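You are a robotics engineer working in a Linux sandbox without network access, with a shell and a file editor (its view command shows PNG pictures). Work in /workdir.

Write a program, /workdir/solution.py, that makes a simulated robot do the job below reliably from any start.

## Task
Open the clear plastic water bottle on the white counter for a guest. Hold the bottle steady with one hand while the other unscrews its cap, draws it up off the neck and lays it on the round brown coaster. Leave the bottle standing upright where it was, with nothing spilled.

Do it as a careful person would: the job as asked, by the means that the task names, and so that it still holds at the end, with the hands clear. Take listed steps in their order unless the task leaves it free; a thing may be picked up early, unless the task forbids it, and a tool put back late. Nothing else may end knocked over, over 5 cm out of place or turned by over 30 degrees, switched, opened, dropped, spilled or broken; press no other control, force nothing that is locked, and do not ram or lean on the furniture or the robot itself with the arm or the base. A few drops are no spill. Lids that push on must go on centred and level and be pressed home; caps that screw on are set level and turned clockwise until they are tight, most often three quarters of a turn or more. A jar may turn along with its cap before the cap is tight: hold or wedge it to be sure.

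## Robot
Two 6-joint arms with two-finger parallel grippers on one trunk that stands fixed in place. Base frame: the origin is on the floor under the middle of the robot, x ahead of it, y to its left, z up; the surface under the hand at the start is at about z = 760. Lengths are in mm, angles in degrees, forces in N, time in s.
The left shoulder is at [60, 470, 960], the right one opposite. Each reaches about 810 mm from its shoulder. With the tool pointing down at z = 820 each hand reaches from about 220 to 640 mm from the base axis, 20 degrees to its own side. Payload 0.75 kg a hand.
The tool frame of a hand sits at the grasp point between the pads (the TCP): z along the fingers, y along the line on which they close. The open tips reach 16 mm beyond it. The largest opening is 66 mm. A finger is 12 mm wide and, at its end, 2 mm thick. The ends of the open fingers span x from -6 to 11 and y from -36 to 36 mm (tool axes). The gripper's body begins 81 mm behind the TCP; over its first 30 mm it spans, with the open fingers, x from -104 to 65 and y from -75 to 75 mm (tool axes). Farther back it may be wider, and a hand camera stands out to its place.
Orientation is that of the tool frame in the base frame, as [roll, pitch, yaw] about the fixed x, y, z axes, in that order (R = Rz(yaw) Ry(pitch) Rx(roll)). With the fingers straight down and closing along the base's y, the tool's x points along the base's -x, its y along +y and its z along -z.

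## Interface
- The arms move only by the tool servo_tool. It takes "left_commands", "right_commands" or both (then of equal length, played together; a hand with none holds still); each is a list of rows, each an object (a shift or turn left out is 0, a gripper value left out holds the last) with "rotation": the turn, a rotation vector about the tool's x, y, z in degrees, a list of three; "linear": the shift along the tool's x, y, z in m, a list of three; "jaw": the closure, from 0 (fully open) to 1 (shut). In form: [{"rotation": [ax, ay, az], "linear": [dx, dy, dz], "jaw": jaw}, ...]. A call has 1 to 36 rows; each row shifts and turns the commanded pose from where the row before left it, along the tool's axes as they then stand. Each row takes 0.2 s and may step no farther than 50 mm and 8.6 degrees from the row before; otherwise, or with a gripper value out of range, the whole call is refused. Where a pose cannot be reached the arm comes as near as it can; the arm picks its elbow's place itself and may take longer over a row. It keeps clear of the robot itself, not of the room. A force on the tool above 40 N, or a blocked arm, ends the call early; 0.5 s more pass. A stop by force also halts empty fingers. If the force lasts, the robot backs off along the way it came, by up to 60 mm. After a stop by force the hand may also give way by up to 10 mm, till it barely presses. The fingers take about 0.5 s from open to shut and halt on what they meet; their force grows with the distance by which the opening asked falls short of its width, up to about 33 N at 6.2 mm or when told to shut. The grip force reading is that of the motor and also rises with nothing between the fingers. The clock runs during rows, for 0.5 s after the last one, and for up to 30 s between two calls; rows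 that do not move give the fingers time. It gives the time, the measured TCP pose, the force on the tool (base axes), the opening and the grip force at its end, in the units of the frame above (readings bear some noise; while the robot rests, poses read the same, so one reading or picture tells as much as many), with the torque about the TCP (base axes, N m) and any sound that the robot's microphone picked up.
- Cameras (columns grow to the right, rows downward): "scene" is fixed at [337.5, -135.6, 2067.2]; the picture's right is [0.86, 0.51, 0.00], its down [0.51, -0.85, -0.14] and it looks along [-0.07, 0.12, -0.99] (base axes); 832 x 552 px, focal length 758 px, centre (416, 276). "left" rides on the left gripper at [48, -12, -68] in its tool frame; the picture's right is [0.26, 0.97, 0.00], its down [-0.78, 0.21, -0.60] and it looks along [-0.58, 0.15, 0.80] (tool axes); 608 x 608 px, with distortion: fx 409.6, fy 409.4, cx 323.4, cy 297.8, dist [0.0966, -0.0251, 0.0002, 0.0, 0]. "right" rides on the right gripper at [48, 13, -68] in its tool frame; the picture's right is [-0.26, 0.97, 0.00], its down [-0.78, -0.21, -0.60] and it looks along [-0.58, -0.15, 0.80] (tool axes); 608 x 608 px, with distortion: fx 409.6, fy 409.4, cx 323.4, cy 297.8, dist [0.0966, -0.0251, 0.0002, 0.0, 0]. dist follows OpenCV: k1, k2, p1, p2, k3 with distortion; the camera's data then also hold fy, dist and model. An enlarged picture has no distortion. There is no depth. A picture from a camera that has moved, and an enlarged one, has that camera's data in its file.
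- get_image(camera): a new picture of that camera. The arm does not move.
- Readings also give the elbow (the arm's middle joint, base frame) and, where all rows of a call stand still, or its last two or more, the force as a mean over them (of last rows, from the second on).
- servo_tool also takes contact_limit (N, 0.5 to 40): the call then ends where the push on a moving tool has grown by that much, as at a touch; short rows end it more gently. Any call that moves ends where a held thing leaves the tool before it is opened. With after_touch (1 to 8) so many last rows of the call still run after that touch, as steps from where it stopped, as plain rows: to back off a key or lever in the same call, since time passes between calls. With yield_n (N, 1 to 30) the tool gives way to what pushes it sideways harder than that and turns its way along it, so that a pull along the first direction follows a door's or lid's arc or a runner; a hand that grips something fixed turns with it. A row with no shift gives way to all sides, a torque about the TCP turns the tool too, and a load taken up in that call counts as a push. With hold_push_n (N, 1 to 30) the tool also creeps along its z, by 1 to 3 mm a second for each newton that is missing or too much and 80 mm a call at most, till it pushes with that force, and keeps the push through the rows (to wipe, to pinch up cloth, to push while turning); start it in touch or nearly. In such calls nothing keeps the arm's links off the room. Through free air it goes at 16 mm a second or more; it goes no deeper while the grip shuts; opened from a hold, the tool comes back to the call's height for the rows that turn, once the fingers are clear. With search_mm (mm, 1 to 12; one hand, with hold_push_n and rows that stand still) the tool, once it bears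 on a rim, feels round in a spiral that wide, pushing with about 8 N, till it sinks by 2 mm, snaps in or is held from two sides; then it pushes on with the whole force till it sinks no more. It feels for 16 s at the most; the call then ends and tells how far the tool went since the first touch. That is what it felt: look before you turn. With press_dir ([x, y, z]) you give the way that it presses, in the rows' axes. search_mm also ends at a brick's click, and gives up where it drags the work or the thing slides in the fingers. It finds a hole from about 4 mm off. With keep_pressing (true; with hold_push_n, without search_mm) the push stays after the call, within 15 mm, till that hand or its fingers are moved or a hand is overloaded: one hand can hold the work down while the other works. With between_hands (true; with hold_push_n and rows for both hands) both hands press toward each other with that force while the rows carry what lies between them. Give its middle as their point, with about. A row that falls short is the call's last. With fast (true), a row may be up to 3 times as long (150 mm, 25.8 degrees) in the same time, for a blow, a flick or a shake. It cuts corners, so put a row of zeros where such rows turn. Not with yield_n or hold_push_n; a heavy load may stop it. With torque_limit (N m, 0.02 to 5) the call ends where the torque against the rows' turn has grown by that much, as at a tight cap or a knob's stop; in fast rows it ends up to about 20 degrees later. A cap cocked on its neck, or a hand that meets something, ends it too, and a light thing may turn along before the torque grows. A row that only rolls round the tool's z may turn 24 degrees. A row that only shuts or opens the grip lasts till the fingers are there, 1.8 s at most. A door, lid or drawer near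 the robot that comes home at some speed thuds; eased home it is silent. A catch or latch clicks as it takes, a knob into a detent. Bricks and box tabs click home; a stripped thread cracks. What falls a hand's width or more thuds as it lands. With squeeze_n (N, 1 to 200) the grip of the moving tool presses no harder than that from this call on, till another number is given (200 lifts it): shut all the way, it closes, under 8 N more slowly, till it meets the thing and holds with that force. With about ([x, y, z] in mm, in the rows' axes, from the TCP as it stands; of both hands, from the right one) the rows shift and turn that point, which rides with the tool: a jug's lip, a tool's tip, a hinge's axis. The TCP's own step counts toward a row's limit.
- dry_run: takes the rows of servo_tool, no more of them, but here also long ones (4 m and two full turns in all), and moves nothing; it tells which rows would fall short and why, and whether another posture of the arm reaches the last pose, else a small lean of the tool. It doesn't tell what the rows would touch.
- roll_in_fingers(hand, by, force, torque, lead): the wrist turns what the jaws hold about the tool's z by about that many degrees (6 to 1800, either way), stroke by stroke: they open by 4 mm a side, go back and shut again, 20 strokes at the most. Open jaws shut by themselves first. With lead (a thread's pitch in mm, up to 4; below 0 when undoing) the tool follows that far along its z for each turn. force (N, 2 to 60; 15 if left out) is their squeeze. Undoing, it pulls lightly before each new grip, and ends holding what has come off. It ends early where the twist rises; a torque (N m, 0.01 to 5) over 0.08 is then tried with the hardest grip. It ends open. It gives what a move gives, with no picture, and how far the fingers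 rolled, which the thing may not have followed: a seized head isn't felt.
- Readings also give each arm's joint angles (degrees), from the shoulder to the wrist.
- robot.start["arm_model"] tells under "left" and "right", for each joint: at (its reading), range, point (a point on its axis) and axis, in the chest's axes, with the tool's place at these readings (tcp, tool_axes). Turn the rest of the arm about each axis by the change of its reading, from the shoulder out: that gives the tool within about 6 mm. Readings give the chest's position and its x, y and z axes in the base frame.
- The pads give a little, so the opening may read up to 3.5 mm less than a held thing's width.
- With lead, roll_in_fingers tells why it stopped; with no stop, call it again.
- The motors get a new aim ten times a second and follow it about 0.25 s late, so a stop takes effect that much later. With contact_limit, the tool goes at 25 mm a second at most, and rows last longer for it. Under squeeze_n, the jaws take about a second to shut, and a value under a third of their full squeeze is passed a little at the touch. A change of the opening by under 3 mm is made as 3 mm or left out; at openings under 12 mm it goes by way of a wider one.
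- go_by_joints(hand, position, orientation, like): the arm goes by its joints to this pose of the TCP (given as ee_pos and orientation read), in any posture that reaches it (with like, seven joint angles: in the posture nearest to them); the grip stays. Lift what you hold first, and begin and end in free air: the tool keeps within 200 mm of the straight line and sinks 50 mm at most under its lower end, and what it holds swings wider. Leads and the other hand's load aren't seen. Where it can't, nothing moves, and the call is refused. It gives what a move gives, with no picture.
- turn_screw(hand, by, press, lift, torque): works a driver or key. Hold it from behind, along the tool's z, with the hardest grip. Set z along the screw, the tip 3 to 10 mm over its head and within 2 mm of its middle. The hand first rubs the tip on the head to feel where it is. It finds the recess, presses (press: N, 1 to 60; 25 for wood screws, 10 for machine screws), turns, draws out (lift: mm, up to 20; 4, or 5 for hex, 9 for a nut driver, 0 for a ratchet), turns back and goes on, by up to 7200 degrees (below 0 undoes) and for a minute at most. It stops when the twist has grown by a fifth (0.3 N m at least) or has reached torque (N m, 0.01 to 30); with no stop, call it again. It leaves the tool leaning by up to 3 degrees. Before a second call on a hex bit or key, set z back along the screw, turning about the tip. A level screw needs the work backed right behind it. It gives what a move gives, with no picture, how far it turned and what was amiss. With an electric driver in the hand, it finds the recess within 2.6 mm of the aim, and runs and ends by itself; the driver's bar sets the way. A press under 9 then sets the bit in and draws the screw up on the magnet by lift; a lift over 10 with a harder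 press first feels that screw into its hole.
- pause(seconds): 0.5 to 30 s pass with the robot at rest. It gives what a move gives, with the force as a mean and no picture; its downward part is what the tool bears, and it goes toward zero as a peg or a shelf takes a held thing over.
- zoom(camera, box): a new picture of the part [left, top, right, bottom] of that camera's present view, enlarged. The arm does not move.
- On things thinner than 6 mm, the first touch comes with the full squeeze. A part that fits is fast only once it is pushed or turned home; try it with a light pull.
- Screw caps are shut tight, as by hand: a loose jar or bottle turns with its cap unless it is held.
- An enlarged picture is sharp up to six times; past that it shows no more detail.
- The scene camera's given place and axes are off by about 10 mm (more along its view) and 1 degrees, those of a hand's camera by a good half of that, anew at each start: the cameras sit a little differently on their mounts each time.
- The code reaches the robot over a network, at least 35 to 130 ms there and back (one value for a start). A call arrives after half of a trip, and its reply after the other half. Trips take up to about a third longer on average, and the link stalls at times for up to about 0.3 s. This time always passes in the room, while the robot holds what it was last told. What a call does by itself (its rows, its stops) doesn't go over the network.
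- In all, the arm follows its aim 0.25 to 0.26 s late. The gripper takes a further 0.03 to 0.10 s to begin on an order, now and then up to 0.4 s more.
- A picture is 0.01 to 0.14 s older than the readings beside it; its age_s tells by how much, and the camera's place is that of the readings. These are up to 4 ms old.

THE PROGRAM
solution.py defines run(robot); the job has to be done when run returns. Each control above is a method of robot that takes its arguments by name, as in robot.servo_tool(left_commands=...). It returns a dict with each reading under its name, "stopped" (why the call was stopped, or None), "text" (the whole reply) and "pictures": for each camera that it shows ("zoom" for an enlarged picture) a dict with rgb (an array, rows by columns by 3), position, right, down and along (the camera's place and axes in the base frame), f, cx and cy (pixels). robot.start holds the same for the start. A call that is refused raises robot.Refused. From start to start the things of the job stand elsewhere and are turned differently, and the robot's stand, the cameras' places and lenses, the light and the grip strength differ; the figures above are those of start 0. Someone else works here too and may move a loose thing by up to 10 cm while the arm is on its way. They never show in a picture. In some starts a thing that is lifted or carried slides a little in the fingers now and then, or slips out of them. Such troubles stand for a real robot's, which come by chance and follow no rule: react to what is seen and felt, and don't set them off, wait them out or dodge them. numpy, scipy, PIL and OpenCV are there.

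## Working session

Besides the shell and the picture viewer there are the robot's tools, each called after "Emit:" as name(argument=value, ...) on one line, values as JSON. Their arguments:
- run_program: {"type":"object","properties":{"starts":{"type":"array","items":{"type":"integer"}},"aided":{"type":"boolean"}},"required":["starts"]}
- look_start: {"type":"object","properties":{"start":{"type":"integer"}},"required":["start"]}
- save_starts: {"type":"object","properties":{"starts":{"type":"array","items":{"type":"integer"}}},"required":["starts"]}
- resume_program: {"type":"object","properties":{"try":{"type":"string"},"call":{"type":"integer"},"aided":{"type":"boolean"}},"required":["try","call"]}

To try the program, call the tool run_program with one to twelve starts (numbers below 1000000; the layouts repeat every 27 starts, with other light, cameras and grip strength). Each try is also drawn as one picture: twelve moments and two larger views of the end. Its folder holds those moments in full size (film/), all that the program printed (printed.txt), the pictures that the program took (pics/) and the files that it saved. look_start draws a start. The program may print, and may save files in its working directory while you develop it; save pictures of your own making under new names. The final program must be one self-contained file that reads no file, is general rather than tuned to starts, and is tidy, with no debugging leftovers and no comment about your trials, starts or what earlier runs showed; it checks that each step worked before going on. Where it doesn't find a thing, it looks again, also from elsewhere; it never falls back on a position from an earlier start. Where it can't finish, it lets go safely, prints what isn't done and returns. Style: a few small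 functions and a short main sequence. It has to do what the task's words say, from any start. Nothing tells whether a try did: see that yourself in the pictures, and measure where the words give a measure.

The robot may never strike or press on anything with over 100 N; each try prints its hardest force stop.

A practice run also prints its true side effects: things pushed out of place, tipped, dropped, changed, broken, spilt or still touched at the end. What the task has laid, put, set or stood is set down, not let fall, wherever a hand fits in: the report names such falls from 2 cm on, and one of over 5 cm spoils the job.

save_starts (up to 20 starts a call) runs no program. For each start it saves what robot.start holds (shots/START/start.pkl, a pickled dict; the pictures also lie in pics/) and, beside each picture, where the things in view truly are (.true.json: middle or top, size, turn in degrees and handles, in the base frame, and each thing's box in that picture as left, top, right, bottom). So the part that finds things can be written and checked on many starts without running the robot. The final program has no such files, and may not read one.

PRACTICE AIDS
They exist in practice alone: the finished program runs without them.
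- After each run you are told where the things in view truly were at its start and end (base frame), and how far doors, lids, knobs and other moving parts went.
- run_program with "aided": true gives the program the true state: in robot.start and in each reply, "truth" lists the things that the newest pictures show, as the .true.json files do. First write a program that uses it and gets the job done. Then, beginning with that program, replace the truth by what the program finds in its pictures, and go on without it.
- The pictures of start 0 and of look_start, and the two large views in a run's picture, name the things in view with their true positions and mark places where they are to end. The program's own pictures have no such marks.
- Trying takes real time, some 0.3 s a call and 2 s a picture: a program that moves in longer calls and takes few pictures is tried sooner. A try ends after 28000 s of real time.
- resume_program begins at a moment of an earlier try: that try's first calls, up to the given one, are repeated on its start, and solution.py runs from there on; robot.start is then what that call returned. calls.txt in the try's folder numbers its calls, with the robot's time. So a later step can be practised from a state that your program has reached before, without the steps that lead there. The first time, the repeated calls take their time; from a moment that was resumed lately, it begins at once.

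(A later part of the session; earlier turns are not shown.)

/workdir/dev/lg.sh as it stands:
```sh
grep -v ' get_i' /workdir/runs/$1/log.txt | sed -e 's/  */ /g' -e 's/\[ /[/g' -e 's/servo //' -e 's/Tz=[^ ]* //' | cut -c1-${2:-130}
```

View /workdir/runs/017_start13/film.png

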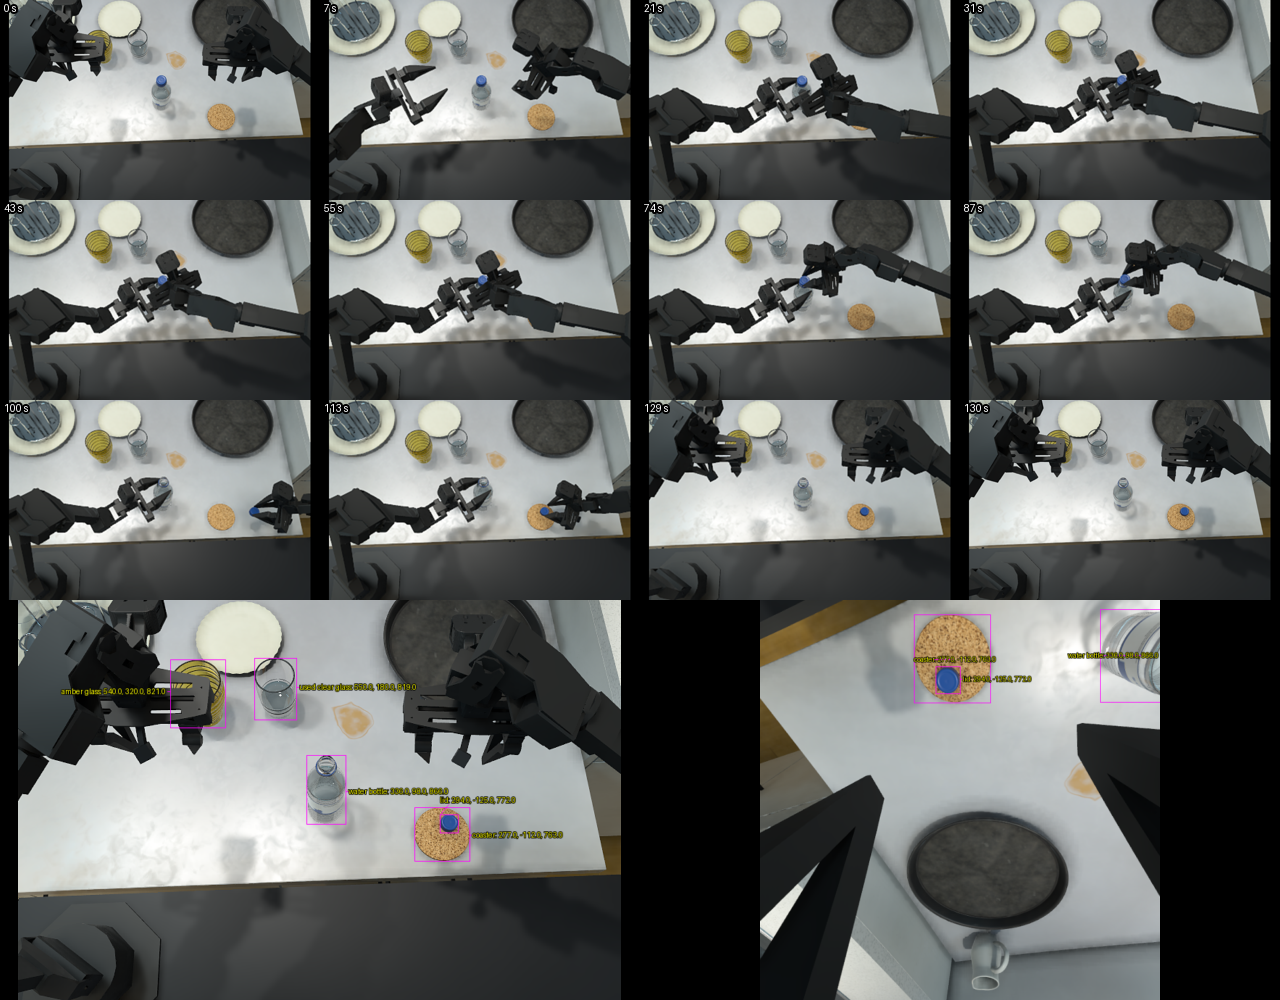

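Emit:
run_program(starts=[270,282,285,290,292,295,296,272,274,287,289,291], aided=true)

```text
start 270: the program ran to its end; ended at 131 s after 85 calls; force stops 0; side effects: none; picture: runs/018_start270/film.png
truly, at the start (base frame, mm): water bottle middle [331.0, 37.0, 866.0], turned 2.0 degrees; coaster middle [374.0, -167.0, 763.0], turned 149.0 degrees; lid middle [331.0, 37.0, 970.0], turned 2.0 degrees; used clear glass middle [550.0, 230.0, 819.0], turned 0.0 degrees; amber glass middle [540.0, 370.0, 821.0], turned 20.0 degrees
truly, at the end (base frame, mm): water bottle middle [331.0, 30.0, 866.0], turned 3.0 degrees; coaster middle [370.0, -162.0, 763.0], turned 149.0 degrees; lid middle [373.0, -167.0, 772.0], turned -121.0 degrees; used clear glass middle [550.0, 230.0, 819.0], turned 0.0 degrees; amber glass middle [540.0, 370.0, 821.0], turned 20.0 degrees
Done: the bottle is open and its cap lies on the coaster.

start 282: the program ran to its end; ended at 135 s after 94 calls; force stops 0; side effects: none; picture: runs/018_start282/film.png
truly, at the start (base frame, mm): water bottle middle [401.0, 10.0, 866.0], turned -38.0 degrees; coaster middle [353.0, -110.0, 763.0], turned 164.0 degrees; lid middle [401.0, 10.0, 970.0], turned -38.0 degrees; used clear glass middle [550.0, 180.0, 819.0], turned 0.0 degrees
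truly, at the end (base frame, mm): water bottle middle [400.0, 6.0, 866.0], turned -38.0 degrees; coaster middle [353.0, -117.0, 763.0], turned 164.0 degrees; lid middle [352.0, -117.0, 772.0], turned -150.0 degrees; used clear glass middle [550.0, 180.0, 819.0], turned 0.0 degrees
truly, parts that move: top right drawer unit drawer slides from 0 (shut) to 455 (open) mm: 0 at the start, 0 to 0 on the way, 0 at the end; second right drawer unit drawer slides from 0 (shut) to 455 (open) mm: 0 at the start, 0 to 0 on the way, 0 at the end
Done: the bottle is open and its cap lies on the coaster.

start 285: the program ran to its end; ended at 122 s after 89 calls; force stops 0; side effects: none; picture: runs/018_start285/film.png
truly, at the start (base frame, mm): water bottle middle [452.0, -6.0, 866.0], turned -144.0 degrees; coaster middle [438.0, -180.0, 763.0], turned 40.0 degrees; lid middle [452.0, -6.0, 970.0], turned -144.0 degrees; used clear glass middle [600.0, 180.0, 819.0], turned 0.0 degrees
truly, at the end (base frame, mm): water bottle middle [444.0, -3.0, 866.0], turned -142.0 degrees; coaster middle [436.0, -176.0, 763.0], turned 40.0 degrees; lid middle [426.0, -175.0, 772.0], turned 61.0 degrees; used clear glass middle [600.0, 180.0, 819.0], turned 0.0 degrees
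truly, parts that move: top right drawer unit drawer slides from 0 (shut) to 455 (open) mm: 0 at the start, 0 to 0 on the way, 0 at the end; second right drawer unit drawer slides from 0 (shut) to 455 (open) mm: 0 at the start, 0 to 0 on the way, 0 at the end
Done: the bottle is open and its cap lies on the coaster.

start 290: the program ran to its end; ended at 129 s after 87 calls; force stops 0; side effects: none; picture: runs/018_start290/film.png
truly, at the start (base frame, mm): water bottle middle [399.0, 11.0, 866.0], turned -140.0 degrees; coaster middle [356.0, -231.0, 763.0], turned 65.0 degrees; lid middle [399.0, 11.0, 970.0], turned -140.0 degrees; used clear glass middle [600.0, 230.0, 819.0], turned 0.0 degrees
truly, at the end (base frame, mm): water bottle middle [396.0, 3.0, 866.0], turned -139.0 degrees; coaster middle [355.0, -226.0, 763.0], turned 65.0 degrees; lid middle [351.0, -227.0, 772.0], turned 100.0 degrees
truly, parts that move: top right drawer unit drawer slides from 0 (shut) to 455 (open) mm: 0 at the start, 0 to 0 on the way, 0 at the end
Done: the bottle is open and its cap lies on the coaster.

start 292: the program ran to its end; ended at 138 s after 100 calls; force stops 0; side effects: none; picture: runs/018_start292/film.png
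truly, at the start (base frame, mm): water bottle middle [391.0, 65.0, 866.0], turned -62.0 degrees; coaster middle [357.0, -87.0, 763.0], turned -51.0 degrees; lid middle [391.0, 65.0, 970.0], turned -62.0 degrees; used clear glass middle [550.0, 230.0, 819.0], turned 0.0 degrees; amber glass middle [540.0, 370.0, 821.0], turned 20.0 degrees
truly, at the end (base frame, mm): water bottle middle [388.0, 63.0, 866.0], turned -57.0 degrees; coaster middle [355.0, -88.0, 763.0], turned -51.0 degrees; lid middle [361.0, -102.0, 772.0], turned -114.0 degrees; used clear glass middle [550.0, 230.0, 819.0], turned 0.0 degrees; amber glass middle [540.0, 370.0, 821.0], turned 20.0 degrees; top right drawer unit drawer middle [439.0, -50.0, 648.0], slid to 0.0 (shut 0.0, open 455.0)
truly, parts that move: top right drawer unit drawer slides from 0 (shut) to 455 (open) mm: 0 at the start, 0 to 0 on the way, 0 at the end; second right drawer unit drawer slides from 0 (shut) to 455 (open) mm: 0 at the start, 0 to 0 on the way, 0 at the end
Done: the bottle is open and its cap lies on the coaster.

start 295: the program ran to its end; ended at 120 s after 81 calls; force stops 0; side effects: none; picture: runs/018_start295/film.png
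truly, at the start (base frame, mm): water bottle middle [393.0, -6.0, 866.0], turned 107.0 degrees; coaster middle [521.0, -174.0, 763.0], turned 110.0 degrees; lid middle [393.0, -6.0, 970.0], turned 107.0 degrees
truly, at the end (base frame, mm): water bottle middle [394.0, -14.0, 866.0], turned 109.0 degrees; coaster middle [520.0, -175.0, 763.0], turned 110.0 degrees; lid middle [515.0, -174.0, 772.0], turned -21.0 degrees
truly, parts that move: top right drawer unit drawer slides from 0 (shut) to 455 (open) mm: 0 at the start, 0 to 0 on the way, 0 at the end
Done: the bottle is open and its cap lies on the coaster.

start 296: the program ran to its end; ended at 137 s after 104 calls; force stops 0; side effects: none; picture: runs/018_start296/film.png
truly, at the start (base frame, mm): water bottle middle [437.0, -42.0, 866.0], turned -118.0 degrees; coaster middle [342.0, -220.0, 763.0], turned -107.0 degrees; lid middle [437.0, -42.0, 970.0], turned -118.0 degrees
truly, at the end (base frame, mm): water bottle middle [435.0, -47.0, 866.0], turned -118.0 degrees; coaster middle [342.0, -226.0, 763.0], turned -107.0 degrees; lid middle [333.0, -233.0, 772.0], turned 111.0 degrees
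truly, parts that move: top right drawer unit drawer slides from 0 (shut) to 455 (open) mm: 0 at the start, 0 to 0 on the way, 0 at the end
Done: the bottle is open and its cap lies on the coaster.

start 272: the program ran to its end; ended at 157 s after 109 calls; force stops 0; side effects: none; picture: runs/018_start272/film.png
truly, at the start (base frame, mm): water bottle middle [372.0, 156.0, 866.0], turned -178.0 degrees; coaster middle [420.0, -250.0, 763.0], turned 165.0 degrees; lid middle [372.0, 156.0, 970.0], turned -178.0 degrees
truly, at the end (base frame, mm): water bottle middle [372.0, 152.0, 866.0], turned -179.0 degrees; coaster middle [422.0, -249.0, 763.0], turned 165.0 degrees; lid middle [414.0, -255.0, 772.0], turned 30.0 degrees
truly, parts that move: top right drawer unit drawer slides from 0 (shut) to 455 (open) mm: 0 at the start, 0 to 0 on the way, 0 at the end; second right drawer unit drawer slides from 0 (shut) to 455 (open) mm: 0 at the start, 0 to 0 on the way, 0 at the end
Done: the bottle is open and its cap lies on the coaster.

start 274: the program ran to its end; ended at 134 s after 107 calls; force stops 0; side effects: none; picture: runs/018_start274/film.png
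truly, at the start (base frame, mm): water bottle middle [573.0, 3.0, 866.0], turned 75.0 degrees; coaster middle [626.0, -141.0, 763.0], turned -96.0 degrees; lid middle [573.0, 3.0, 970.0], turned 75.0 degrees
truly, at the end (base frame, mm): water bottle middle [572.0, -3.0, 866.0], turned 76.0 degrees; coaster middle [626.0, -142.0, 763.0], turned -95.0 degrees; lid middle [614.0, -144.0, 772.0], turned -75.0 degrees
truly, parts that move: top right drawer unit drawer slides from 0 (shut) to 455 (open) mm: 0 at the start, 0 to 0 on the way, 0 at the end
Done: the bottle is open and its cap lies on the coaster.

start 287: the program ran to its end; ended at 158 s after 108 calls; force stops 0; side effects: none; picture: runs/018_start287/film.png
truly, at the start (base frame, mm): water bottle middle [316.0, 182.0, 866.0], turned -99.0 degrees; coaster middle [438.0, 124.0, 763.0], turned -107.0 degrees; lid middle [316.0, 182.0, 970.0], turned -99.0 degrees; used clear glass middle [262.0, 516.0, 819.0], turned 45.0 degrees
truly, at the end (base frame, mm): water bottle middle [318.0, 175.0, 866.0], turned -99.0 degrees; coaster middle [437.0, 124.0, 763.0], turned -107.0 degrees; used clear glass middle [262.0, 516.0, 819.0], turned 45.0 degrees; lid middle [438.0, 120.0, 772.0], turned -158.0 degrees
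truly, parts that move: top right drawer unit drawer slides from 0 (shut) to 455 (open) mm: 0 at the start, 0 to 0 on the way, 0 at the end; second right drawer unit drawer slides from 0 (shut) to 455 (open) mm: 0 at the start, 0 to 0 on the way, 0 at the end; third right drawer unit drawer slides from 0 (shut) to 455 (open) mm: 0 at the start, 0 to 0 on the way, 0 at the end
Done: the bottle is open and its cap lies on the coaster.

start 289: the program ran to its end; ended at 151 s after 120 calls; force stops 0; side effects: none; picture: runs/018_start289/film.png
truly, at the start (base frame, mm): water bottle middle [393.0, 139.0, 866.0], turned -136.0 degrees; coaster middle [456.0, -200.0, 763.0], turned -95.0 degrees; lid middle [393.0, 139.0, 970.0], turned -136.0 degrees; amber glass middle [590.0, 320.0, 821.0], turned 20.0 degrees
truly, at the end (base frame, mm): water bottle middle [388.0, 141.0, 866.0], turned -137.0 degrees; coaster middle [455.0, -201.0, 763.0], turned -95.0 degrees; lid middle [447.0, -202.0, 772.0], turned 80.0 degrees
truly, parts that move: top right drawer unit drawer slides from 0 (shut) to 455 (open) mm: 0 at the start, 0 to 0 on the way, 0 at the end
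Done: the bottle is open and its cap lies on the coaster.

start 291: the program ran to its end; ended at 156 s after 106 calls; force stops 0; side effects: none; picture: runs/018_start291/film.png
truly, at the start (base frame, mm): water bottle middle [311.0, 126.0, 866.0], turned -129.0 degrees; coaster middle [350.0, -39.0, 763.0], turned -58.0 degrees; lid middle [311.0, 126.0, 970.0], turned -129.0 degrees; amber glass middle [540.0, 320.0, 821.0], turned 20.0 degrees; used clear glass middle [550.0, 180.0, 819.0], turned 0.0 degrees
truly, at the end (base frame, mm): water bottle middle [301.0, 130.0, 866.0], turned -130.0 degrees; coaster middle [350.0, -38.0, 763.0], turned -58.0 degrees; amber glass middle [540.0, 320.0, 821.0], turned 20.0 degrees; used clear glass middle [550.0, 180.0, 819.0], turned 0.0 degrees
Done: the bottle is open and its cap lies on the coaster.
```

View /workdir/runs/018_start291/film.png

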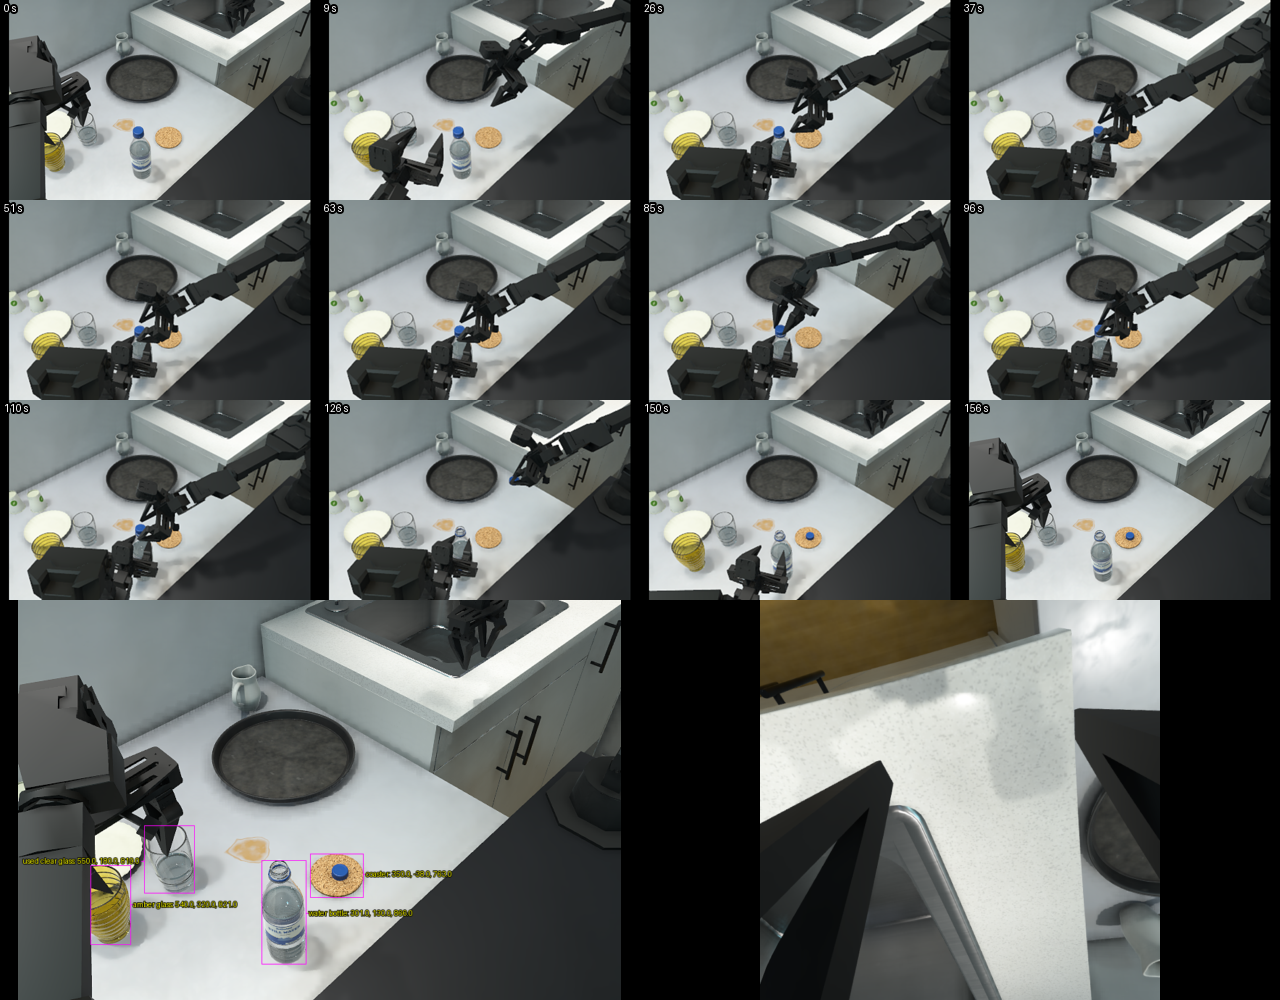

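```bash
cd /workdir && grep -l TROUBLE runs/018*/log.txt; sh dev/lg.sh 018_start291 170 | grep -v 'dry_r' | tail -n 45; cat dev/slide.py dev/pulls.py
```

```text
 # fit_cap ([306.2 127.5 980.8], [6.8 -3.3 0. ], 0.00478)
71 rx6 t=94 p=[301.7 121.6 983.4] F=[-7 -19 -1] o=65.5 g=0.1 | w [307 123 867] y-130 t2 | l [310 120 973] y81 t2 
 # fit_cap ([306. 127.3 981. ], [7.3 -3.6 0. ], 0.00562)
 # fit_cap ([306. 127.3 981. ], [7.3 -3.6 0. ], 0.00578)
73 rx2 jaw=1.00 t=96 p=[301.7 123.3 983.5] F=[-7 -22 -1] o=30.6 g=32.7 | w [308 123 867] y-130 t2 | l [311 120 973] y81 t2 
74 rx16 t=100 p=[309.6 118.3 983.3] F=[-11 -15 0] o=30.6 g=32.3 | w [306 123 868] y-130 t4 | l [310 118 974] y135 t4 
75 rx15 hold_push_n=2 t=103 p=[308.6 117.1 983.8] F=[-11 -16 -8] o=30.6 g=32.5 | w [304 123 868] y-131 t4 | l [309 116 974] y136 t4 
76 rx2 jaw=0.00 t=104 p=[309.1 117.8 988.4] F=[-7 -11 -6] o=65.8 g=0.1 | w [305 123 868] y-130 t5 | l [310 117 974] y136 t5 
77 rx3 t=106 p=[312.2 103.5 998.3] F=[11 21 0] o=65.8 g=0.1 | w [305 124 868] y-130 t4 | l [310 117 974] y136 t4 
78 rx9 t=108 p=[284.6 102.6 1024.5] F=[-4 -19 -4] o=65.8 g=0.1 | w [305 124 868] y-130 t4 | l [310 117 974] y136 t4 
79 rx6 t=110 p=[298.5 120.4 983.1] F=[-6 -19 -1] o=65.8 g=0.0 | w [305 124 868] y-130 t4 | l [310 117 974] y136 t4 
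 # fit_cap ([306.8 124.5 981.8], [8.6 -2.1 0. ], 0.00475)
 # fit_cap ([307. 124.6 981.9], [8.3 -1.8 0. ], 0.0048)
81 rx6 t=112 p=[301.5 120.2 984.6] F=[-6 -19 -1] o=65.8 g=0.0 | w [305 124 868] y-130 t4 | l [310 118 974] y136 t4 
 # fit_cap ([306.8 124.5 981.5], [9. -2.1 0. ], 0.00565)
 # fit_cap ([306.8 124.5 981.5], [9. -2.1 0. ], 0.00575)
83 rx2 jaw=1.00 t=114 p=[301.9 121.2 985.1] F=[-5 -20 1] o=30.8 g=33.0 | w [305 124 868] y-130 t4 | l [311 118 974] y136 t4 
84 rx16 t=117 p=[311.6 117. 991.9] F=[-12 -17 0] o=30.8 g=32.8 | w [305 124 868] y-130 t4 | l [312 117 982] y-173 t4 
85 rx15 hold_push_n=2 t=121 p=[309.1 114.3 1010.5] F=[-5 -9 -7] o=30.8 g=33.0 | w [306 124 868] y-130 t4 | l [310 113 1000] y-172 t6 
86 rx7 hold_push_n=2 t=123 p=[308.6 113.8 1023.5] F=[-3 -5 -8] o=30.8 g=33.2 | w [306 124 868] y-130 t4 | l [309 112 1013] y-173 t7 
 # way_down (23.5, 40)
88 rx13 t=126 p=[283.6 -79.1 1057.4] F=[6 14 1] o=30.6 g=31.9 | w [306 124 868] y-130 t4 | l [290 -86 1045] y120 t5 
89 rx8 t=128 p=[283.9 -88.7 873.7] F=[-1 3 5] o=30.6 g=31.8 | w [306 124 868] y-130 t4 | l [294 -92 864] y119 t4 
 # fit_rim ([339.8 -32.5 764.4], 0.639)
 # find_coaster [339.8 -32.5 764.4]
92 rx4 t=130 p=[332.2 -41.4 801.2] F=[-6 -10 4] o=30.6 g=31.3 | w [306 124 868] y-130 t4 | l [342 -44 791] y119 t5 
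93 rx12 hold_push_n=2 t=133 p=[334. -40. 783.3] F=[-6 -9 8] o=30.6 g=31.7 | w [306 124 868] y-130 t4 | l [344 -43 774] y119 t5 
94 rx5 hold_push_n=2 t=135 p=[335. -38.6 783.2] F=[-4 -8 7] o=30.6 g=31.0 | w [306 124 868] y-130 t4 | l [345 -41 774] y119 t5 
95 rx2 jaw=0.35 t=137 p=[335.2 -38.2 783.7] F=[1 2 0] o=42.6 g=0.1 | w [306 124 868] y-130 t4 | l [346 -41 772] y119 t0 
96 rx5 t=139 p=[331.9 -40.9 808.4] F=[5 10 -9] o=42.6 g=0.0 | w [306 124 868] y-130 t4 | l [345 -42 772] y119 t0 
97 rx2 jaw=0.00 t=140 p=[331.6 -41.7 808.3] F=[3 6 -8] o=65.5 g=0.2 | w [306 124 868] y-130 t4 | l [345 -42 772] y119 t0 
98 rx8 t=142 p=[294.9 -56.2 900.6] F=[6 13 -6] o=65.5 g=0.1 | w [306 124 868] y-130 t4 | l [345 -42 772] y119 t0 
99 rx8 t=144 p=[293.2 -52.3 1086.5] F=[1 1 -8] o=65.5 g=0.1 | w [306 124 868] y-130 t4 | l [345 -42 772] y119 t0 
100 go_by right t=146 p=[399.4 -470.6 1026.5] F=[15 1 2] o=65.5 g=0.0 | w [307 124 868] y-130 t4 | l [345 -42 772] y119 t0 
101 lx2 jaw=0.00 t=148 p=[305.4 114. 917.2] F=[0 -3 0] o=65.8 g=0.1 | w [301 130 866] y-130 t0 | l [345 -42 772] y119 t0 
102 lx8 t=150 p=[275.4 175.5 952.3] F=[6 -8 -9] o=65.8 g=0.0 | w [301 130 866] y-130 t0 | l [345 -42 772] y119 t0 
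103 lx6 t=152 p=[276.2 175.2 1087.3] F=[4 1 -8] o=65.8 g=0.1 | w [301 130 866] y-130 t0 | l [345 -42 772] y119 t0 
104 go_by left t=155 p=[311.7 319.2 1134.1] F=[-10 4 -9] o=65.8 g=0.0 | w [301 130 866] y-130 t0 
106 zoom scene | w [301 130 866] y-130 t0 5.01 times; it has an f, cx and cy of its own
 # fit_cap ([405.2 -80.5 726.6], [6. 4.6 0. ], 0.00494)
 # fit_cap ([377.1 -50.9 772. ], [-1.2 -0.3 0. ], 0.00411)
 # find_cap [374.8 -48.5 776. ]
 # fit_rim ([375.6 -39.5 768.5], 1)
 # find_coaster [377. -41. 766.]
 # survey ([374.8 -48.5 776. ], [377. -41. 766.])
import re,sys,numpy as np
o=[]
for l in open(f'/workdir/runs/{sys.argv[1]}/log.txt'):
    m=re.match(r'(\d+) servo ([lr]).* t=(\d+) p=\[(.*?)\].* o=([\d.]+).*\| l \[(.*?)\] y\S+ t(\d+)',l)
    if m and 20<float(m[5])<36:
        p,c=(np.array(m[i].split(),float) for i in(4,6)); o.append(f'{m[1]}@{m[3]}s:{(p-c)[2]:.0f}/z{c[2]:.0f}/t{m[7]}')
    elif 'STOP' in l: o.append('STOP'+l.split()[0])
print(' '.join(o))
import re,sys,numpy as np
for run in sys.argv[1:]:
    last=None; o=[]
    for l in open(f'/workdir/runs/{run}/log.txt'):
        m=re.match(r'(\d+) servo ([lr])x(\d+).* t=(\d+) p=\[(.*?)\] F=\[(.*?)\].* o=([\d.]+)',l)
        if not m: continue
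        p=np.array(m[5].split(),float); w=re.search(r'\| w \[(.*?)\]',l); c=re.search(r'\| l \[(.*?)\]',l)
        if 'hold_push' in l and last is not None:
            o.append(f"{m[1]}:{int(m[3])/5}s {p[2]-last[2]:+.1f}(w{w[1].split()[2] if w else ''} l{c[1].split()[2] if c else ''}{' STOP' if 'STOP' in l else ''})")
        last=p
    print(run,' '.join(o))
```

```bash
cd /workdir && for r in runs/017* runs/018* runs/015_start4; do n=$(basename $r); echo -n "$n: "; python3 dev/slide.py $n | tr ' ' '\n' | tail -n 10 | cut -d: -f2 | tr '\n' ' '; echo; done; echo; for r in runs/017* runs/018*; do echo -n "$(basename $r) maxtilt "; grep -o '| w \[[^]]*\] y[^ ]* t[0-9]*' $r/log.txt | sed 's/.* t//' | sort -n | tail -1; done | paste - - - -
```

```text
017_start1: 13/z973/t1 13/z973/t1 13/z975/t3 13/z1003/t2 13/z1017/t2 14/z1029/t3 13/z871/t1 13/z793/t2 13/z774/t2 12/z773/t2 
017_start10: 20/z1035/t7 18/z864/t5 14/z800/t3 13/z791/t3 12/z788/t3 12/z784/t2 12/z780/t2 11/z776/t2 11/z773/t2 11/z773/t2 
017_start13: 12/z980/t2 12/z997/t1 13/z1026/t2 16/z1048/t7 8/z859/t7 7/z797/t7 7/z783/t7 6/z778/t6 6/z774/t6 6/z774/t6 
017_start14: 11/z973/t0 19/z977/t1 21/z998/t1 21/z1014/t2 17/z1058/t22 13/z851/t23 12/z791/t22 11/z781/t22 11/z778/t22 11/z778/t22 
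017_start16: 13/z1002/t3 13/z1017/t2 13/z1037/t3 13/z853/t4 12/z796/t5 13/z785/t5 12/z781/t5 13/z776/t5 12/z774/t5 12/z774/t4 
017_start23: 13/z1047/t2 13/z868/t3 14/z1022/t6 13/z867/t5 12/z797/t5 12/z788/t5 11/z784/t5 12/z779/t5 12/z775/t5 12/z773/t4 
017_start3: 6/z980/t5 6/z992/t5 7/z1013/t6 16/z1038/t2 13/z872/t2 12/z796/t1 12/z785/t1 12/z779/t1 12/z774/t1 12/z774/t1 
017_start5: 15/z973/t1 15/z973/t1 18/z980/t1 19/z997/t0 21/z1017/t1 17/z1041/t5 16/z873/t4 16/z783/t5 16/z774/t5 16/z774/t5 
017_start6: 11/z973/t1 17/z973/t0 12/z980/t2 13/z988/t3 13/z1010/t3 18/z1035/t16 17/z871/t16 16/z793/t17 16/z777/t17 16/z777/t17 
017_start7: 8/z973/t2 14/z973/t2 8/z980/t4 8/z990/t4 8/z1012/t4 14/z1038/t8 14/z875/t9 14/z792/t10 14/z775/t10 14/z775/t10 
017_start8: 2/z996/t2 2/z1021/t3 12/z1040/t5 13/z870/t7 13/z795/t6 13/z784/t6 13/z781/t6 13/z777/t6 14/z774/t6 14/z774/t6 
017_start9: 10/z973/t1 16/z974/t2 16/z992/t3 16/z1001/t3 8/z1045/t1 10/z874/t2 11/z791/t3 12/z780/t3 12/z775/t3 12/z773/t3 
018_start270: 4/z982/t3 4/z1002/t3 4/z1013/t3 15/z1035/t7 14/z872/t6 12/z797/t7 12/z783/t7 12/z777/t7 12/z774/t6 12/z774/t6 
018_start272: 17/z973/t1 9/z973/t0 16/z979/t1 16/z1009/t1 15/z1029/t1 12/z1037/t12 16/z856/t13 17/z785/t15 18/z776/t15 18/z776/t15 
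018_start274: 17/z973/t1 6/z973/t0 16/z976/t2 16/z1004/t1 17/z1019/t0 5/z1041/t19 6/z877/t17 7/z792/t22 7/z778/t22 7/z778/t22 
018_start282: 14/z973/t0 10/z979/t2 9/z1002/t1 10/z1015/t1 14/z1033/t4 13/z875/t3 13/z794/t4 13/z778/t4 13/z773/t4 13/z773/t4 
018_start285: 19/z973/t4 14/z973/t3 20/z980/t5 20/z1012/t5 11/z1024/t5 11/z880/t9 10/z791/t8 10/z775/t8 10/z775/t8 179/z772/t0 
018_start287: 12/z973/t2 11/z974/t2 6/z973/t2 13/z980/t3 13/z1016/t3 16/z1015/t15 16/z860/t13 15/z790/t15 15/z776/t14 15/z776/t14 
018_start289: 17/z974/t3 12/z974/t3 18/z980/t3 18/z1000/t3 19/z1015/t3 9/z1051/t13 8/z865/t13 8/z792/t15 8/z776/t14 8/z776/t14 
018_start290: 13/z1016/t2 14/z1034/t7 12/z872/t4 10/z800/t5 10/z789/t5 10/z785/t4 10/z781/t4 10/z777/t4 9/z774/t4 9/z774/t4 
018_start291: 10/z974/t4 11/z974/t4 10/z982/t4 10/z1000/t6 10/z1013/t7 12/z1045/t5 10/z864/t4 10/z791/t5 9/z774/t5 9/z774/t5 
018_start292: 19/z996/t2 19/z1025/t2 22/z1037/t6 13/z862/t3 20/z1011/t5 9/z862/t4 8/z793/t4 6/z777/t4 6/z773/t3 6/z773/t3 
018_start295: 14/z973/t2 14/z973/t2 13/z981/t3 13/z1001/t3 13/z1011/t3 12/z1032/t9 13/z882/t3 14/z791/t6 13/z774/t5 13/z774/t5 
018_start296: 13/z975/t1 13/z998/t0 14/z1010/t0 5/z1040/t2 8/z878/t3 11/z791/t1 12/z780/t1 12/z776/t1 12/z774/t1 12/z774/t1 
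015_start4: 16/z973/t2 7/z973/t2 15/z973/t2 10/z973/t2 18/z980/t2 18/z1003/t3 18/z1018/t3 9/z1043/t17 13/z865/t19 STOP101 

017_start1 maxtilt 1	017_start10 maxtilt 1	017_start13 maxtilt 2	017_start14 maxtilt 1
017_start16 maxtilt 2	017_start23 maxtilt 1	017_start3 maxtilt 2	017_start5 maxtilt 1
017_start6 maxtilt 1	017_start7 maxtilt 2	017_start8 maxtilt 1	017_start9 maxtilt 1
018_start270 maxtilt 2	018_start272 maxtilt 1	018_start274 maxtilt 1	018_start282 maxtilt 1
018_start285 maxtilt 4	018_start287 maxtilt 2	018_start289 maxtilt 3	018_start290 maxtilt 2
018_start291 maxtilt 5	018_start292 maxtilt 1	018_start295 maxtilt 2	018_start296 maxtilt 1
```

```bash
cd /workdir && sh dev/lg.sh 018_start285 170 | grep -v 'dry_r' | grep -v '# fit' | sed -n '8,24p;45,80p'; sh dev/lg.sh 015_start4 220 | grep -v 'dry_r' | grep -v '# fit' | tail -n 24 | head -12
```

```text
4 go_by left t=4 p=[399.6 115.5 1074.5] F=[10 -10 -3] o=66.0 g=0.0 | w [452 -6 866] y-144 t0 | l [452 -6 970] y-144 t0 head pan, tilt: [-20.8, 42.0]
 # plan_swing (30, [15. 32.5 50. 67.5 85. ])
5 rx10 t=7 p=[397.4 -67.1 1087.8] F=[1 1 7] o=66.0 g=0.1 | w [452 -6 866] y-144 t0 | l [452 -6 970] y-144 t0 head pan, tilt: [-20.8, 42.0]
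7 lx2 t=8 p=[406.3 100.5 1099.1] F=[-8 8 -2] o=66.0 g=0.1 | w [452 -6 866] y-144 t0 | l [452 -6 970] y-144 t0 head pan, tilt: [-20.8, 42.0]
 # plan_swing (30, [15.3 32.8 50.3 67.8 85.3])
8 rx1 t=9 p=[399.6 -64.1 1079.9] F=[0 -2 6] o=66.0 g=0.0 | w [452 -6 866] y-144 t0 | l [452 -6 970] y-144 t0 head pan, tilt: [-20.8, 42.0]
10 lx1 t=10 p=[408.5 94.9 1091.4] F=[-9 9 -2] o=66.0 g=0.1 | w [452 -6 866] y-144 t0 | l [452 -6 970] y-144 t0 head pan, tilt: [-20.8, 42.0]
11 lx5 t=11 p=[414.8 83. 976.1] F=[2 -1 6] o=66.0 g=0.0 | w [452 -6 866] y-144 t0 | l [452 -6 970] y-144 t0 head pan, tilt: [-20.8, 42.0]
13 lx9 t=14 p=[413.1 26.4 936.8] F=[-7 10 5] o=66.0 g=0.1 | w [452 -6 866] y-144 t0 | l [452 -6 970] y-144 t0 head pan, tilt: [-20.8, 42.0]
14 lx1 t=14 p=[417.5 19.6 941.7] F=[-9 10 6] o=66.0 g=0.0 | w [452 -6 866] y-144 t0 | l [452 -6 970] y-144 t0 head pan, tilt: [-20.8, 42.0]
16 lx4 t=16 p=[436.5 -9.3 938.1] F=[-8 11 5] o=66.0 g=0.1 | w [452 -6 866] y-144 t0 | l [452 -6 970] y-144 t0 head pan, tilt: [-20.8, 42.0]
18 lx2 jaw=1.00 t=17 p=[437. -10.4 938.1] F=[-3 6 6] o=43.0 g=33.0 | w [452 -6 867] y-144 t0 | l [452 -6 970] y-144 t0 head pan, tilt: [-20.8, 42.0]
 # plan_swing (30, [15.2 32.7 50.2 67.7 85.2])
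19 rx6 t=19 p=[408.9 -13.1 1036.1] F=[-9 -18 -8] o=66.0 g=0.0 | w [452 -6 867] y-144 t0 | l [452 -6 970] y-144 t0 head pan, tilt: [-20.8, 42.0]
21 rx2 t=20 p=[433.1 -7.5 1008.2] F=[-1 0 5] o=66.0 g=0.0 | w [452 -6 867] y-143 t0 | l [452 -7 970] y-143 t0 head pan, tilt: [-20.8, 42.0]
23 rx3 t=21 p=[438.5 -11.7 983.1] F=[13 19 2] o=66.0 g=0.1 | w [452 -6 867] y-143 t0 | l [452 -7 970] y-143 t0 head pan, tilt: [-20.8, 42.0]
25 rx3 t=22 p=[442.3 -16. 982.1] F=[16 18 0] o=66.0 g=0.1 | w [452 -6 867] y-143 t0 | l [452 -7 970] y-143 t0 head pan, tilt: [-20.8, 42.0]
56 rx2 jaw=1.00 t=66 p=[451.1 -10.6 985.7] F=[-8 -10 0] o=30.6 g=32.8 | w [449 -7 868] y-142 t4 | l [454 -11 973] y0 t4 head pan, tilt: [-20.8, 42.0]
57 rx20 t=70 p=[455.2 -12.7 992.1] F=[-20 -15 -8] o=30.6 g=32.2 | w [447 -8 868] y-142 t4 | l [453 -13 973] y73 t4 head pan, tilt: [-20.8, 42.0]
58 rx2 jaw=0.00 t=71 p=[457.3 -13.2 996.8] F=[-10 -8 -3] o=65.5 g=0.1 | w [447 -8 868] y-142 t4 | l [453 -13 973] y73 t4 head pan, tilt: [-20.8, 42.0]
59 rx3 t=72 p=[460.4 -25.5 996.1] F=[18 16 0] o=65.5 g=0.0 | w [447 -8 868] y-142 t4 | l [453 -13 973] y73 t4 head pan, tilt: [-20.8, 42.0]
60 rx12 t=76 p=[433.9 -21.9 1033.5] F=[-11 -17 -6] o=65.5 g=0.1 | w [447 -8 868] y-142 t4 | l [453 -12 973] y73 t4 head pan, tilt: [-20.8, 42.0]
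61 rx6 t=77 p=[448.9 -11.6 986.1] F=[-13 -16 -3] o=65.5 g=0.0 | w [447 -8 868] y-142 t4 | l [453 -12 973] y73 t4 head pan, tilt: [-20.8, 42.0]
63 rx6 t=79 p=[450. -11.3 987.1] F=[-11 -15 -1] o=65.5 g=0.1 | w [447 -8 868] y-142 t4 | l [453 -12 973] y73 t4 head pan, tilt: [-20.8, 42.0]
65 rx2 jaw=1.00 t=80 p=[451.8 -10.3 987.3] F=[-10 -13 0] o=30.4 g=33.1 | w [448 -8 868] y-142 t4 | l [454 -11 973] y73 t3 head pan, tilt: [-20.8, 42.0]
66 rx20 t=85 p=[457.2 -13.8 999.9] F=[-19 -15 -6] o=30.4 g=32.5 | w [449 -7 868] y-142 t3 | l [455 -14 980] y145 t5 head pan, tilt: [-20.8, 42.0]
67 rx15 hold_push_n=2 t=89 p=[456.6 -16.3 1032.2] F=[-17 -13 -8] o=30.4 g=32.2 | w [449 -7 868] y-142 t3 | l [455 -16 1012] y145 t5 head pan, tilt: [-20.8, 42.0]
 # way_down (7.66, 30)
69 rx15 t=92 p=[367.2 -180.9 1034.9] F=[10 11 0] o=30.1 g=32.3 | w [449 -7 868] y-142 t3 | l [370 -185 1024] y64 t5 head pan, tilt: [-20.8, 42.0]
70 rx7 t=94 p=[363.7 -182. 890.9] F=[2 2 6] o=29.9 g=31.2 | w [449 -7 868] y-142 t3 | l [366 -184 880] y64 t9 head pan, tilt: [-20.8, 42.0]
 # find_coaster [432.3 -173.5 763.3]
73 rx5 t=96 p=[423.2 -175.8 801.2] F=[-8 -7 6] o=29.9 g=31.1 | w [449 -7 868] y-142 t3 | l [425 -177 791] y64 t8 head pan, tilt: [-20.8, 42.0]
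74 rx12 hold_push_n=2 t=99 p=[424.7 -174.8 785.1] F=[-9 -7 8] o=29.9 g=31.7 | w [449 -7 868] y-142 t4 | l [426 -176 775] y65 t8 head pan, tilt: [-20.8, 42.0]
75 rx5 hold_push_n=2 t=101 p=[425.6 -173.9 785.1] F=[-9 -8 9] o=29.9 g=30.8 | w [449 -7 868] y-142 t3 | l [427 -175 775] y65 t8 head pan, tilt: [-20.8, 42.0]
76 rx2 jaw=0.35 t=102 p=[427.5 -174.1 785.6] F=[-4 -4 7] o=42.8 g=0.0 | w [449 -8 868] y-142 t3 | l [429 -171 772] y60 t0 head pan, tilt: [-20.8, 42.0]
77 rx5 t=103 p=[421.5 -179.2 809.4] F=[0 -1 -10] o=43.0 g=0.1 | w [449 -8 868] y-142 t4 | l [426 -175 772] y61 t0 head pan, tilt: [-20.8, 42.0]
78 rx2 jaw=0.00 t=104 p=[421.2 -178.8 809.6] F=[1 0 -9] o=66.0 g=0.0 | w [449 -8 868] y-142 t4 | l [426 -175 772] y61 t0 head pan, tilt: [-20.8, 42.0]
79 rx8 t=107 p=[393.3 -179.4 910.9] F=[9 10 -5] o=66.0 g=0.0 | w [449 -8 868] y-142 t3 | l [426 -175 772] y61 t0 head pan, tilt: [-20.8, 42.0]
80 rx8 t=109 p=[392.4 -180. 1086.3] F=[2 1 -8] o=66.0 g=0.0 | w [449 -8 868] y-142 t3 | l [426 -175 772] y61 t0 head pan, tilt: [-20.8, 42.0]
81 go_by right t=110 p=[267.1 -116.8 1074.7] F=[-8 -14 -9] o=66.0 g=0.0 | w [449 -8 868] y-142 t3 | l [426 -175 772] y61 t0 head pan, tilt: [-20.8, 42.0]
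82 lx12 hold_push_n=2 t=113 p=[437.4 -14. 951. ] F=[0 0 7] o=34.5 g=32.1 | w [449 -8 868] y-142 t3 | l [426 -175 772] y61 t0 head pan, tilt: [-20.8, 42.0]
83 lx2 jaw=0.00 t=115 p=[437.5 -14. 951.6] F=[0 -1 2] o=65.5 g=0.0 | w [444 -3 866] y-142 t0 | l [426 -175 772] y61 t0 head pan, tilt: [-20.8, 42.0]
84 lx8 t=117 p=[404.4 46.8 957.6] F=[8 -9 -9] o=65.5 g=0.1 | w [444 -3 866] y-142 t0 | l [426 -175 772] y61 t0 head pan, tilt: [-20.8, 42.0]
85 lx6 t=118 p=[406.8 46.2 1086.9] F=[0 0 -10] o=65.5 g=0.0 | w [444 -3 866] y-142 t0 | l [426 -175 772] y61 t0 head pan, tilt: [-20.8, 42.0]
86 go_by left t=122 p=[268.1 115. 1072.7] F=[-7 13 -8] o=65.5 g=0.0 | w [444 -3 866] y-142 t0 | l [426 -175 772] y61 t0 head pan, tilt: [-20.8, 42.0]
88 zoom scene | w [444 -3 866] y-142 t0 | l [426 -175 772] y61 t0 5.01 times; it has an f, cx and cy of its own
 # find_cap None
89 zoom scene | w [444 -3 866] y-142 t0 | l [426 -175 772] y61 t0 5.01 times; it has an f, cx and cy of its own
 # find_cap [439.1 -166.7 776. ]
 # find_coaster [446.7 -165.9 766. ]
 # survey ([439.1 -166.7 776. ], [446.7 -165.9 766. ])
89 rx6 t=105 p=[566.6 -12.4 980. ] F=[-14 -15 -1] o=66.0 g=0.1 | w [570 -5 867] y76 t2 | l [570 -1 973] y-42 t2 
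91 rx6 t=107 p=[567.8 -11.3 983.2] F=[-14 -16 -1] o=66.0 g=0.1 | w [570 -4 867] y76 t2 | l [570 -1 973] y-42 t2 
93 rx2 jaw=1.00 t=108 p=[568.3 -11.5 982.9] F=[-11 -12 0] o=30.5 g=32.9 | w [570 -4 867] y76 t2 | l [570 -1 973] y-42 t2 
94 rx12 t=111 p=[574.4 -15.9 998.2] F=[-16 -10 2] o=30.5 g=33.4 | w [570 -5 867] y76 t2 | l [570 -2 980] y-2 t2 
95 rx15 hold_push_n=2 t=115 p=[575.9 -16.5 1020.9] F=[-8 -4 -5] o=30.5 g=33.2 | w [570 -4 867] y76 t2 | l [573 -4 1003] y-2 t3 
96 rx7 hold_push_n=2 t=117 p=[576.8 -18.1 1035.9] F=[-5 -2 -7] o=30.5 g=32.8 | w [570 -4 867] y76 t2 | l [574 -6 1018] y-2 t3 
 # way_down (-0.189, 40)
98 rx12 t=120 p=[536.5 -140.1 1052. ] F=[-6 -7 -6] o=30.5 g=32.9 | w [571 -4 867] y76 t2 | l [539 -136 1043] y-65 t17 
99 rx8 t=122 p=[535.5 -135.7 878.2] F=[2 1 5] o=30.5 g=33.4 | w [571 -4 867] y76 t2 | l [537 -127 865] y-64 t19 
 # find_coaster [622.8 -149.2 759.6]
101 rx5 t=124 p=[611.6 -151.4 798.3] F=[-10 -7 1] o=0.0 g=26.0 | w [571 -4 867] y76 t2 | l [601 -141 772] y-65 t0 STOP stopped in row 5 (right hand): the held thing left the tool; the commanded pose is now the measured o
 # TROUBLE the right arm was stopped (stopped in row 5 (right hand): the held thing left the tool; the commanded pose is now the measured one)
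```

```bash
cd /workdir && for r in runs/017* runs/018*; do n=$(basename $r); python3 - $r <<'EOF'
import re,sys,numpy as np
L=[l for l in open(sys.argv[1]+'/log.txt') if re.match(r'\d+ servo lx\d+ jaw',l)]
def g(l):
    m=re.search(r'p=\[(.*?)\].* o=([\d.]+) g=([\d.]+)',l); return np.array(m[1].split(),float),m[2],m[3]
a,b=g(L[0]),g(L[1])
print(sys.argv[1][5:],a[1],a[2],np.round(b[0]-a[0],0),end=' | ')
EOF
done | fold -w 200; ls runs/018_start285/ runs/018_start285/pics | head -80 | tr '\n' ' '
```

```text
017_start1 44.2 29.0 [ 1. -2. -1.] | 017_start10 45.6 30.9 [-0. -2.  0.] | 017_start13 46.0 32.4 [-0. -3.  2.] | 017_start14 44.8 29.8 [ 1. -2.  3.] | 017_start16 47.1 27.7 [-1. -3.  1.] | 017_start23
 44.8 32.9 [-2. -3.  2.] | 017_start3 43.6 33.1 [-2. -3.  2.] | 017_start5 44.5 33.0 [-1. -4.  1.] | 017_start6 43.9 33.1 [-1. -2.  1.] | 017_start7 44.0 32.6 [-2. -3. -0.] | 017_start8 41.8 33.5 [-3.
 -4.  3.] | 017_start9 44.7 30.2 [ 0. -2.  0.] | 018_start270 45.8 28.2 [ 0. -2.  1.] | 018_start272 45.8 29.2 [ 2. -2. -1.] | 018_start274 42.3 33.1 [ 0. -4.  1.] | 018_start282 44.8 31.2 [-0. -3.  1
.] | 018_start285 43.0 33.0 [ 0. -4. 14.] | 018_start287 43.7 32.5 [-0. -2.  1.] | 018_start289 46.4 32.0 [ 2. -2.  1.] | 018_start290 44.8 32.1 [-1. -3.  1.] | 018_start291 44.4 33.0 [-1. -3.  0.] | 
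018_start292 46.2 33.1 [-1. -3.  4.] | 018_start295 43.7 31.0 [-0. -2. -2.] | 018_start296 44.9 32.8 [-0. -3.  1.] | runs/018_start285/: calls.txt film film.png log.txt pics printed.txt solution.py  runs/018_start285/pics: 000_left.json 000_left.png 000_right.json 000_right.png 000_scene.json 000_scene.png 001_scene.json 001_scene.png 002_zoom.json 002_zoom.png 003_zoom.json 003_zoom.png 007_right.json 007_right.png 010_right.json 010_right.png 013_left.json 013_left.png 017_left.json 017_left.png 019_left.json 019_left.png 023_right.json 023_right.png 025_right.json 025_right.png 027_right.json 027_right.png 029_right.json 029_right.png 031_right.json 031_right.png 034_right.json 034_right.png 037_right.json 037_right.png 040_right.json 040_right.png 042_right.json 042_right.png 051_right.json 051_right.png 053_right.json 053_right.png 063_right.json 063_right.png 065_right.json 065_right.png 074_right.json 074_right.png 076_right.json 076_right.png 086_right.json 086_right.png 106_scene.json 106_scene.png 107_zoom.json 107_zoom.png 108_zoom.json 108_zoom.png 
```

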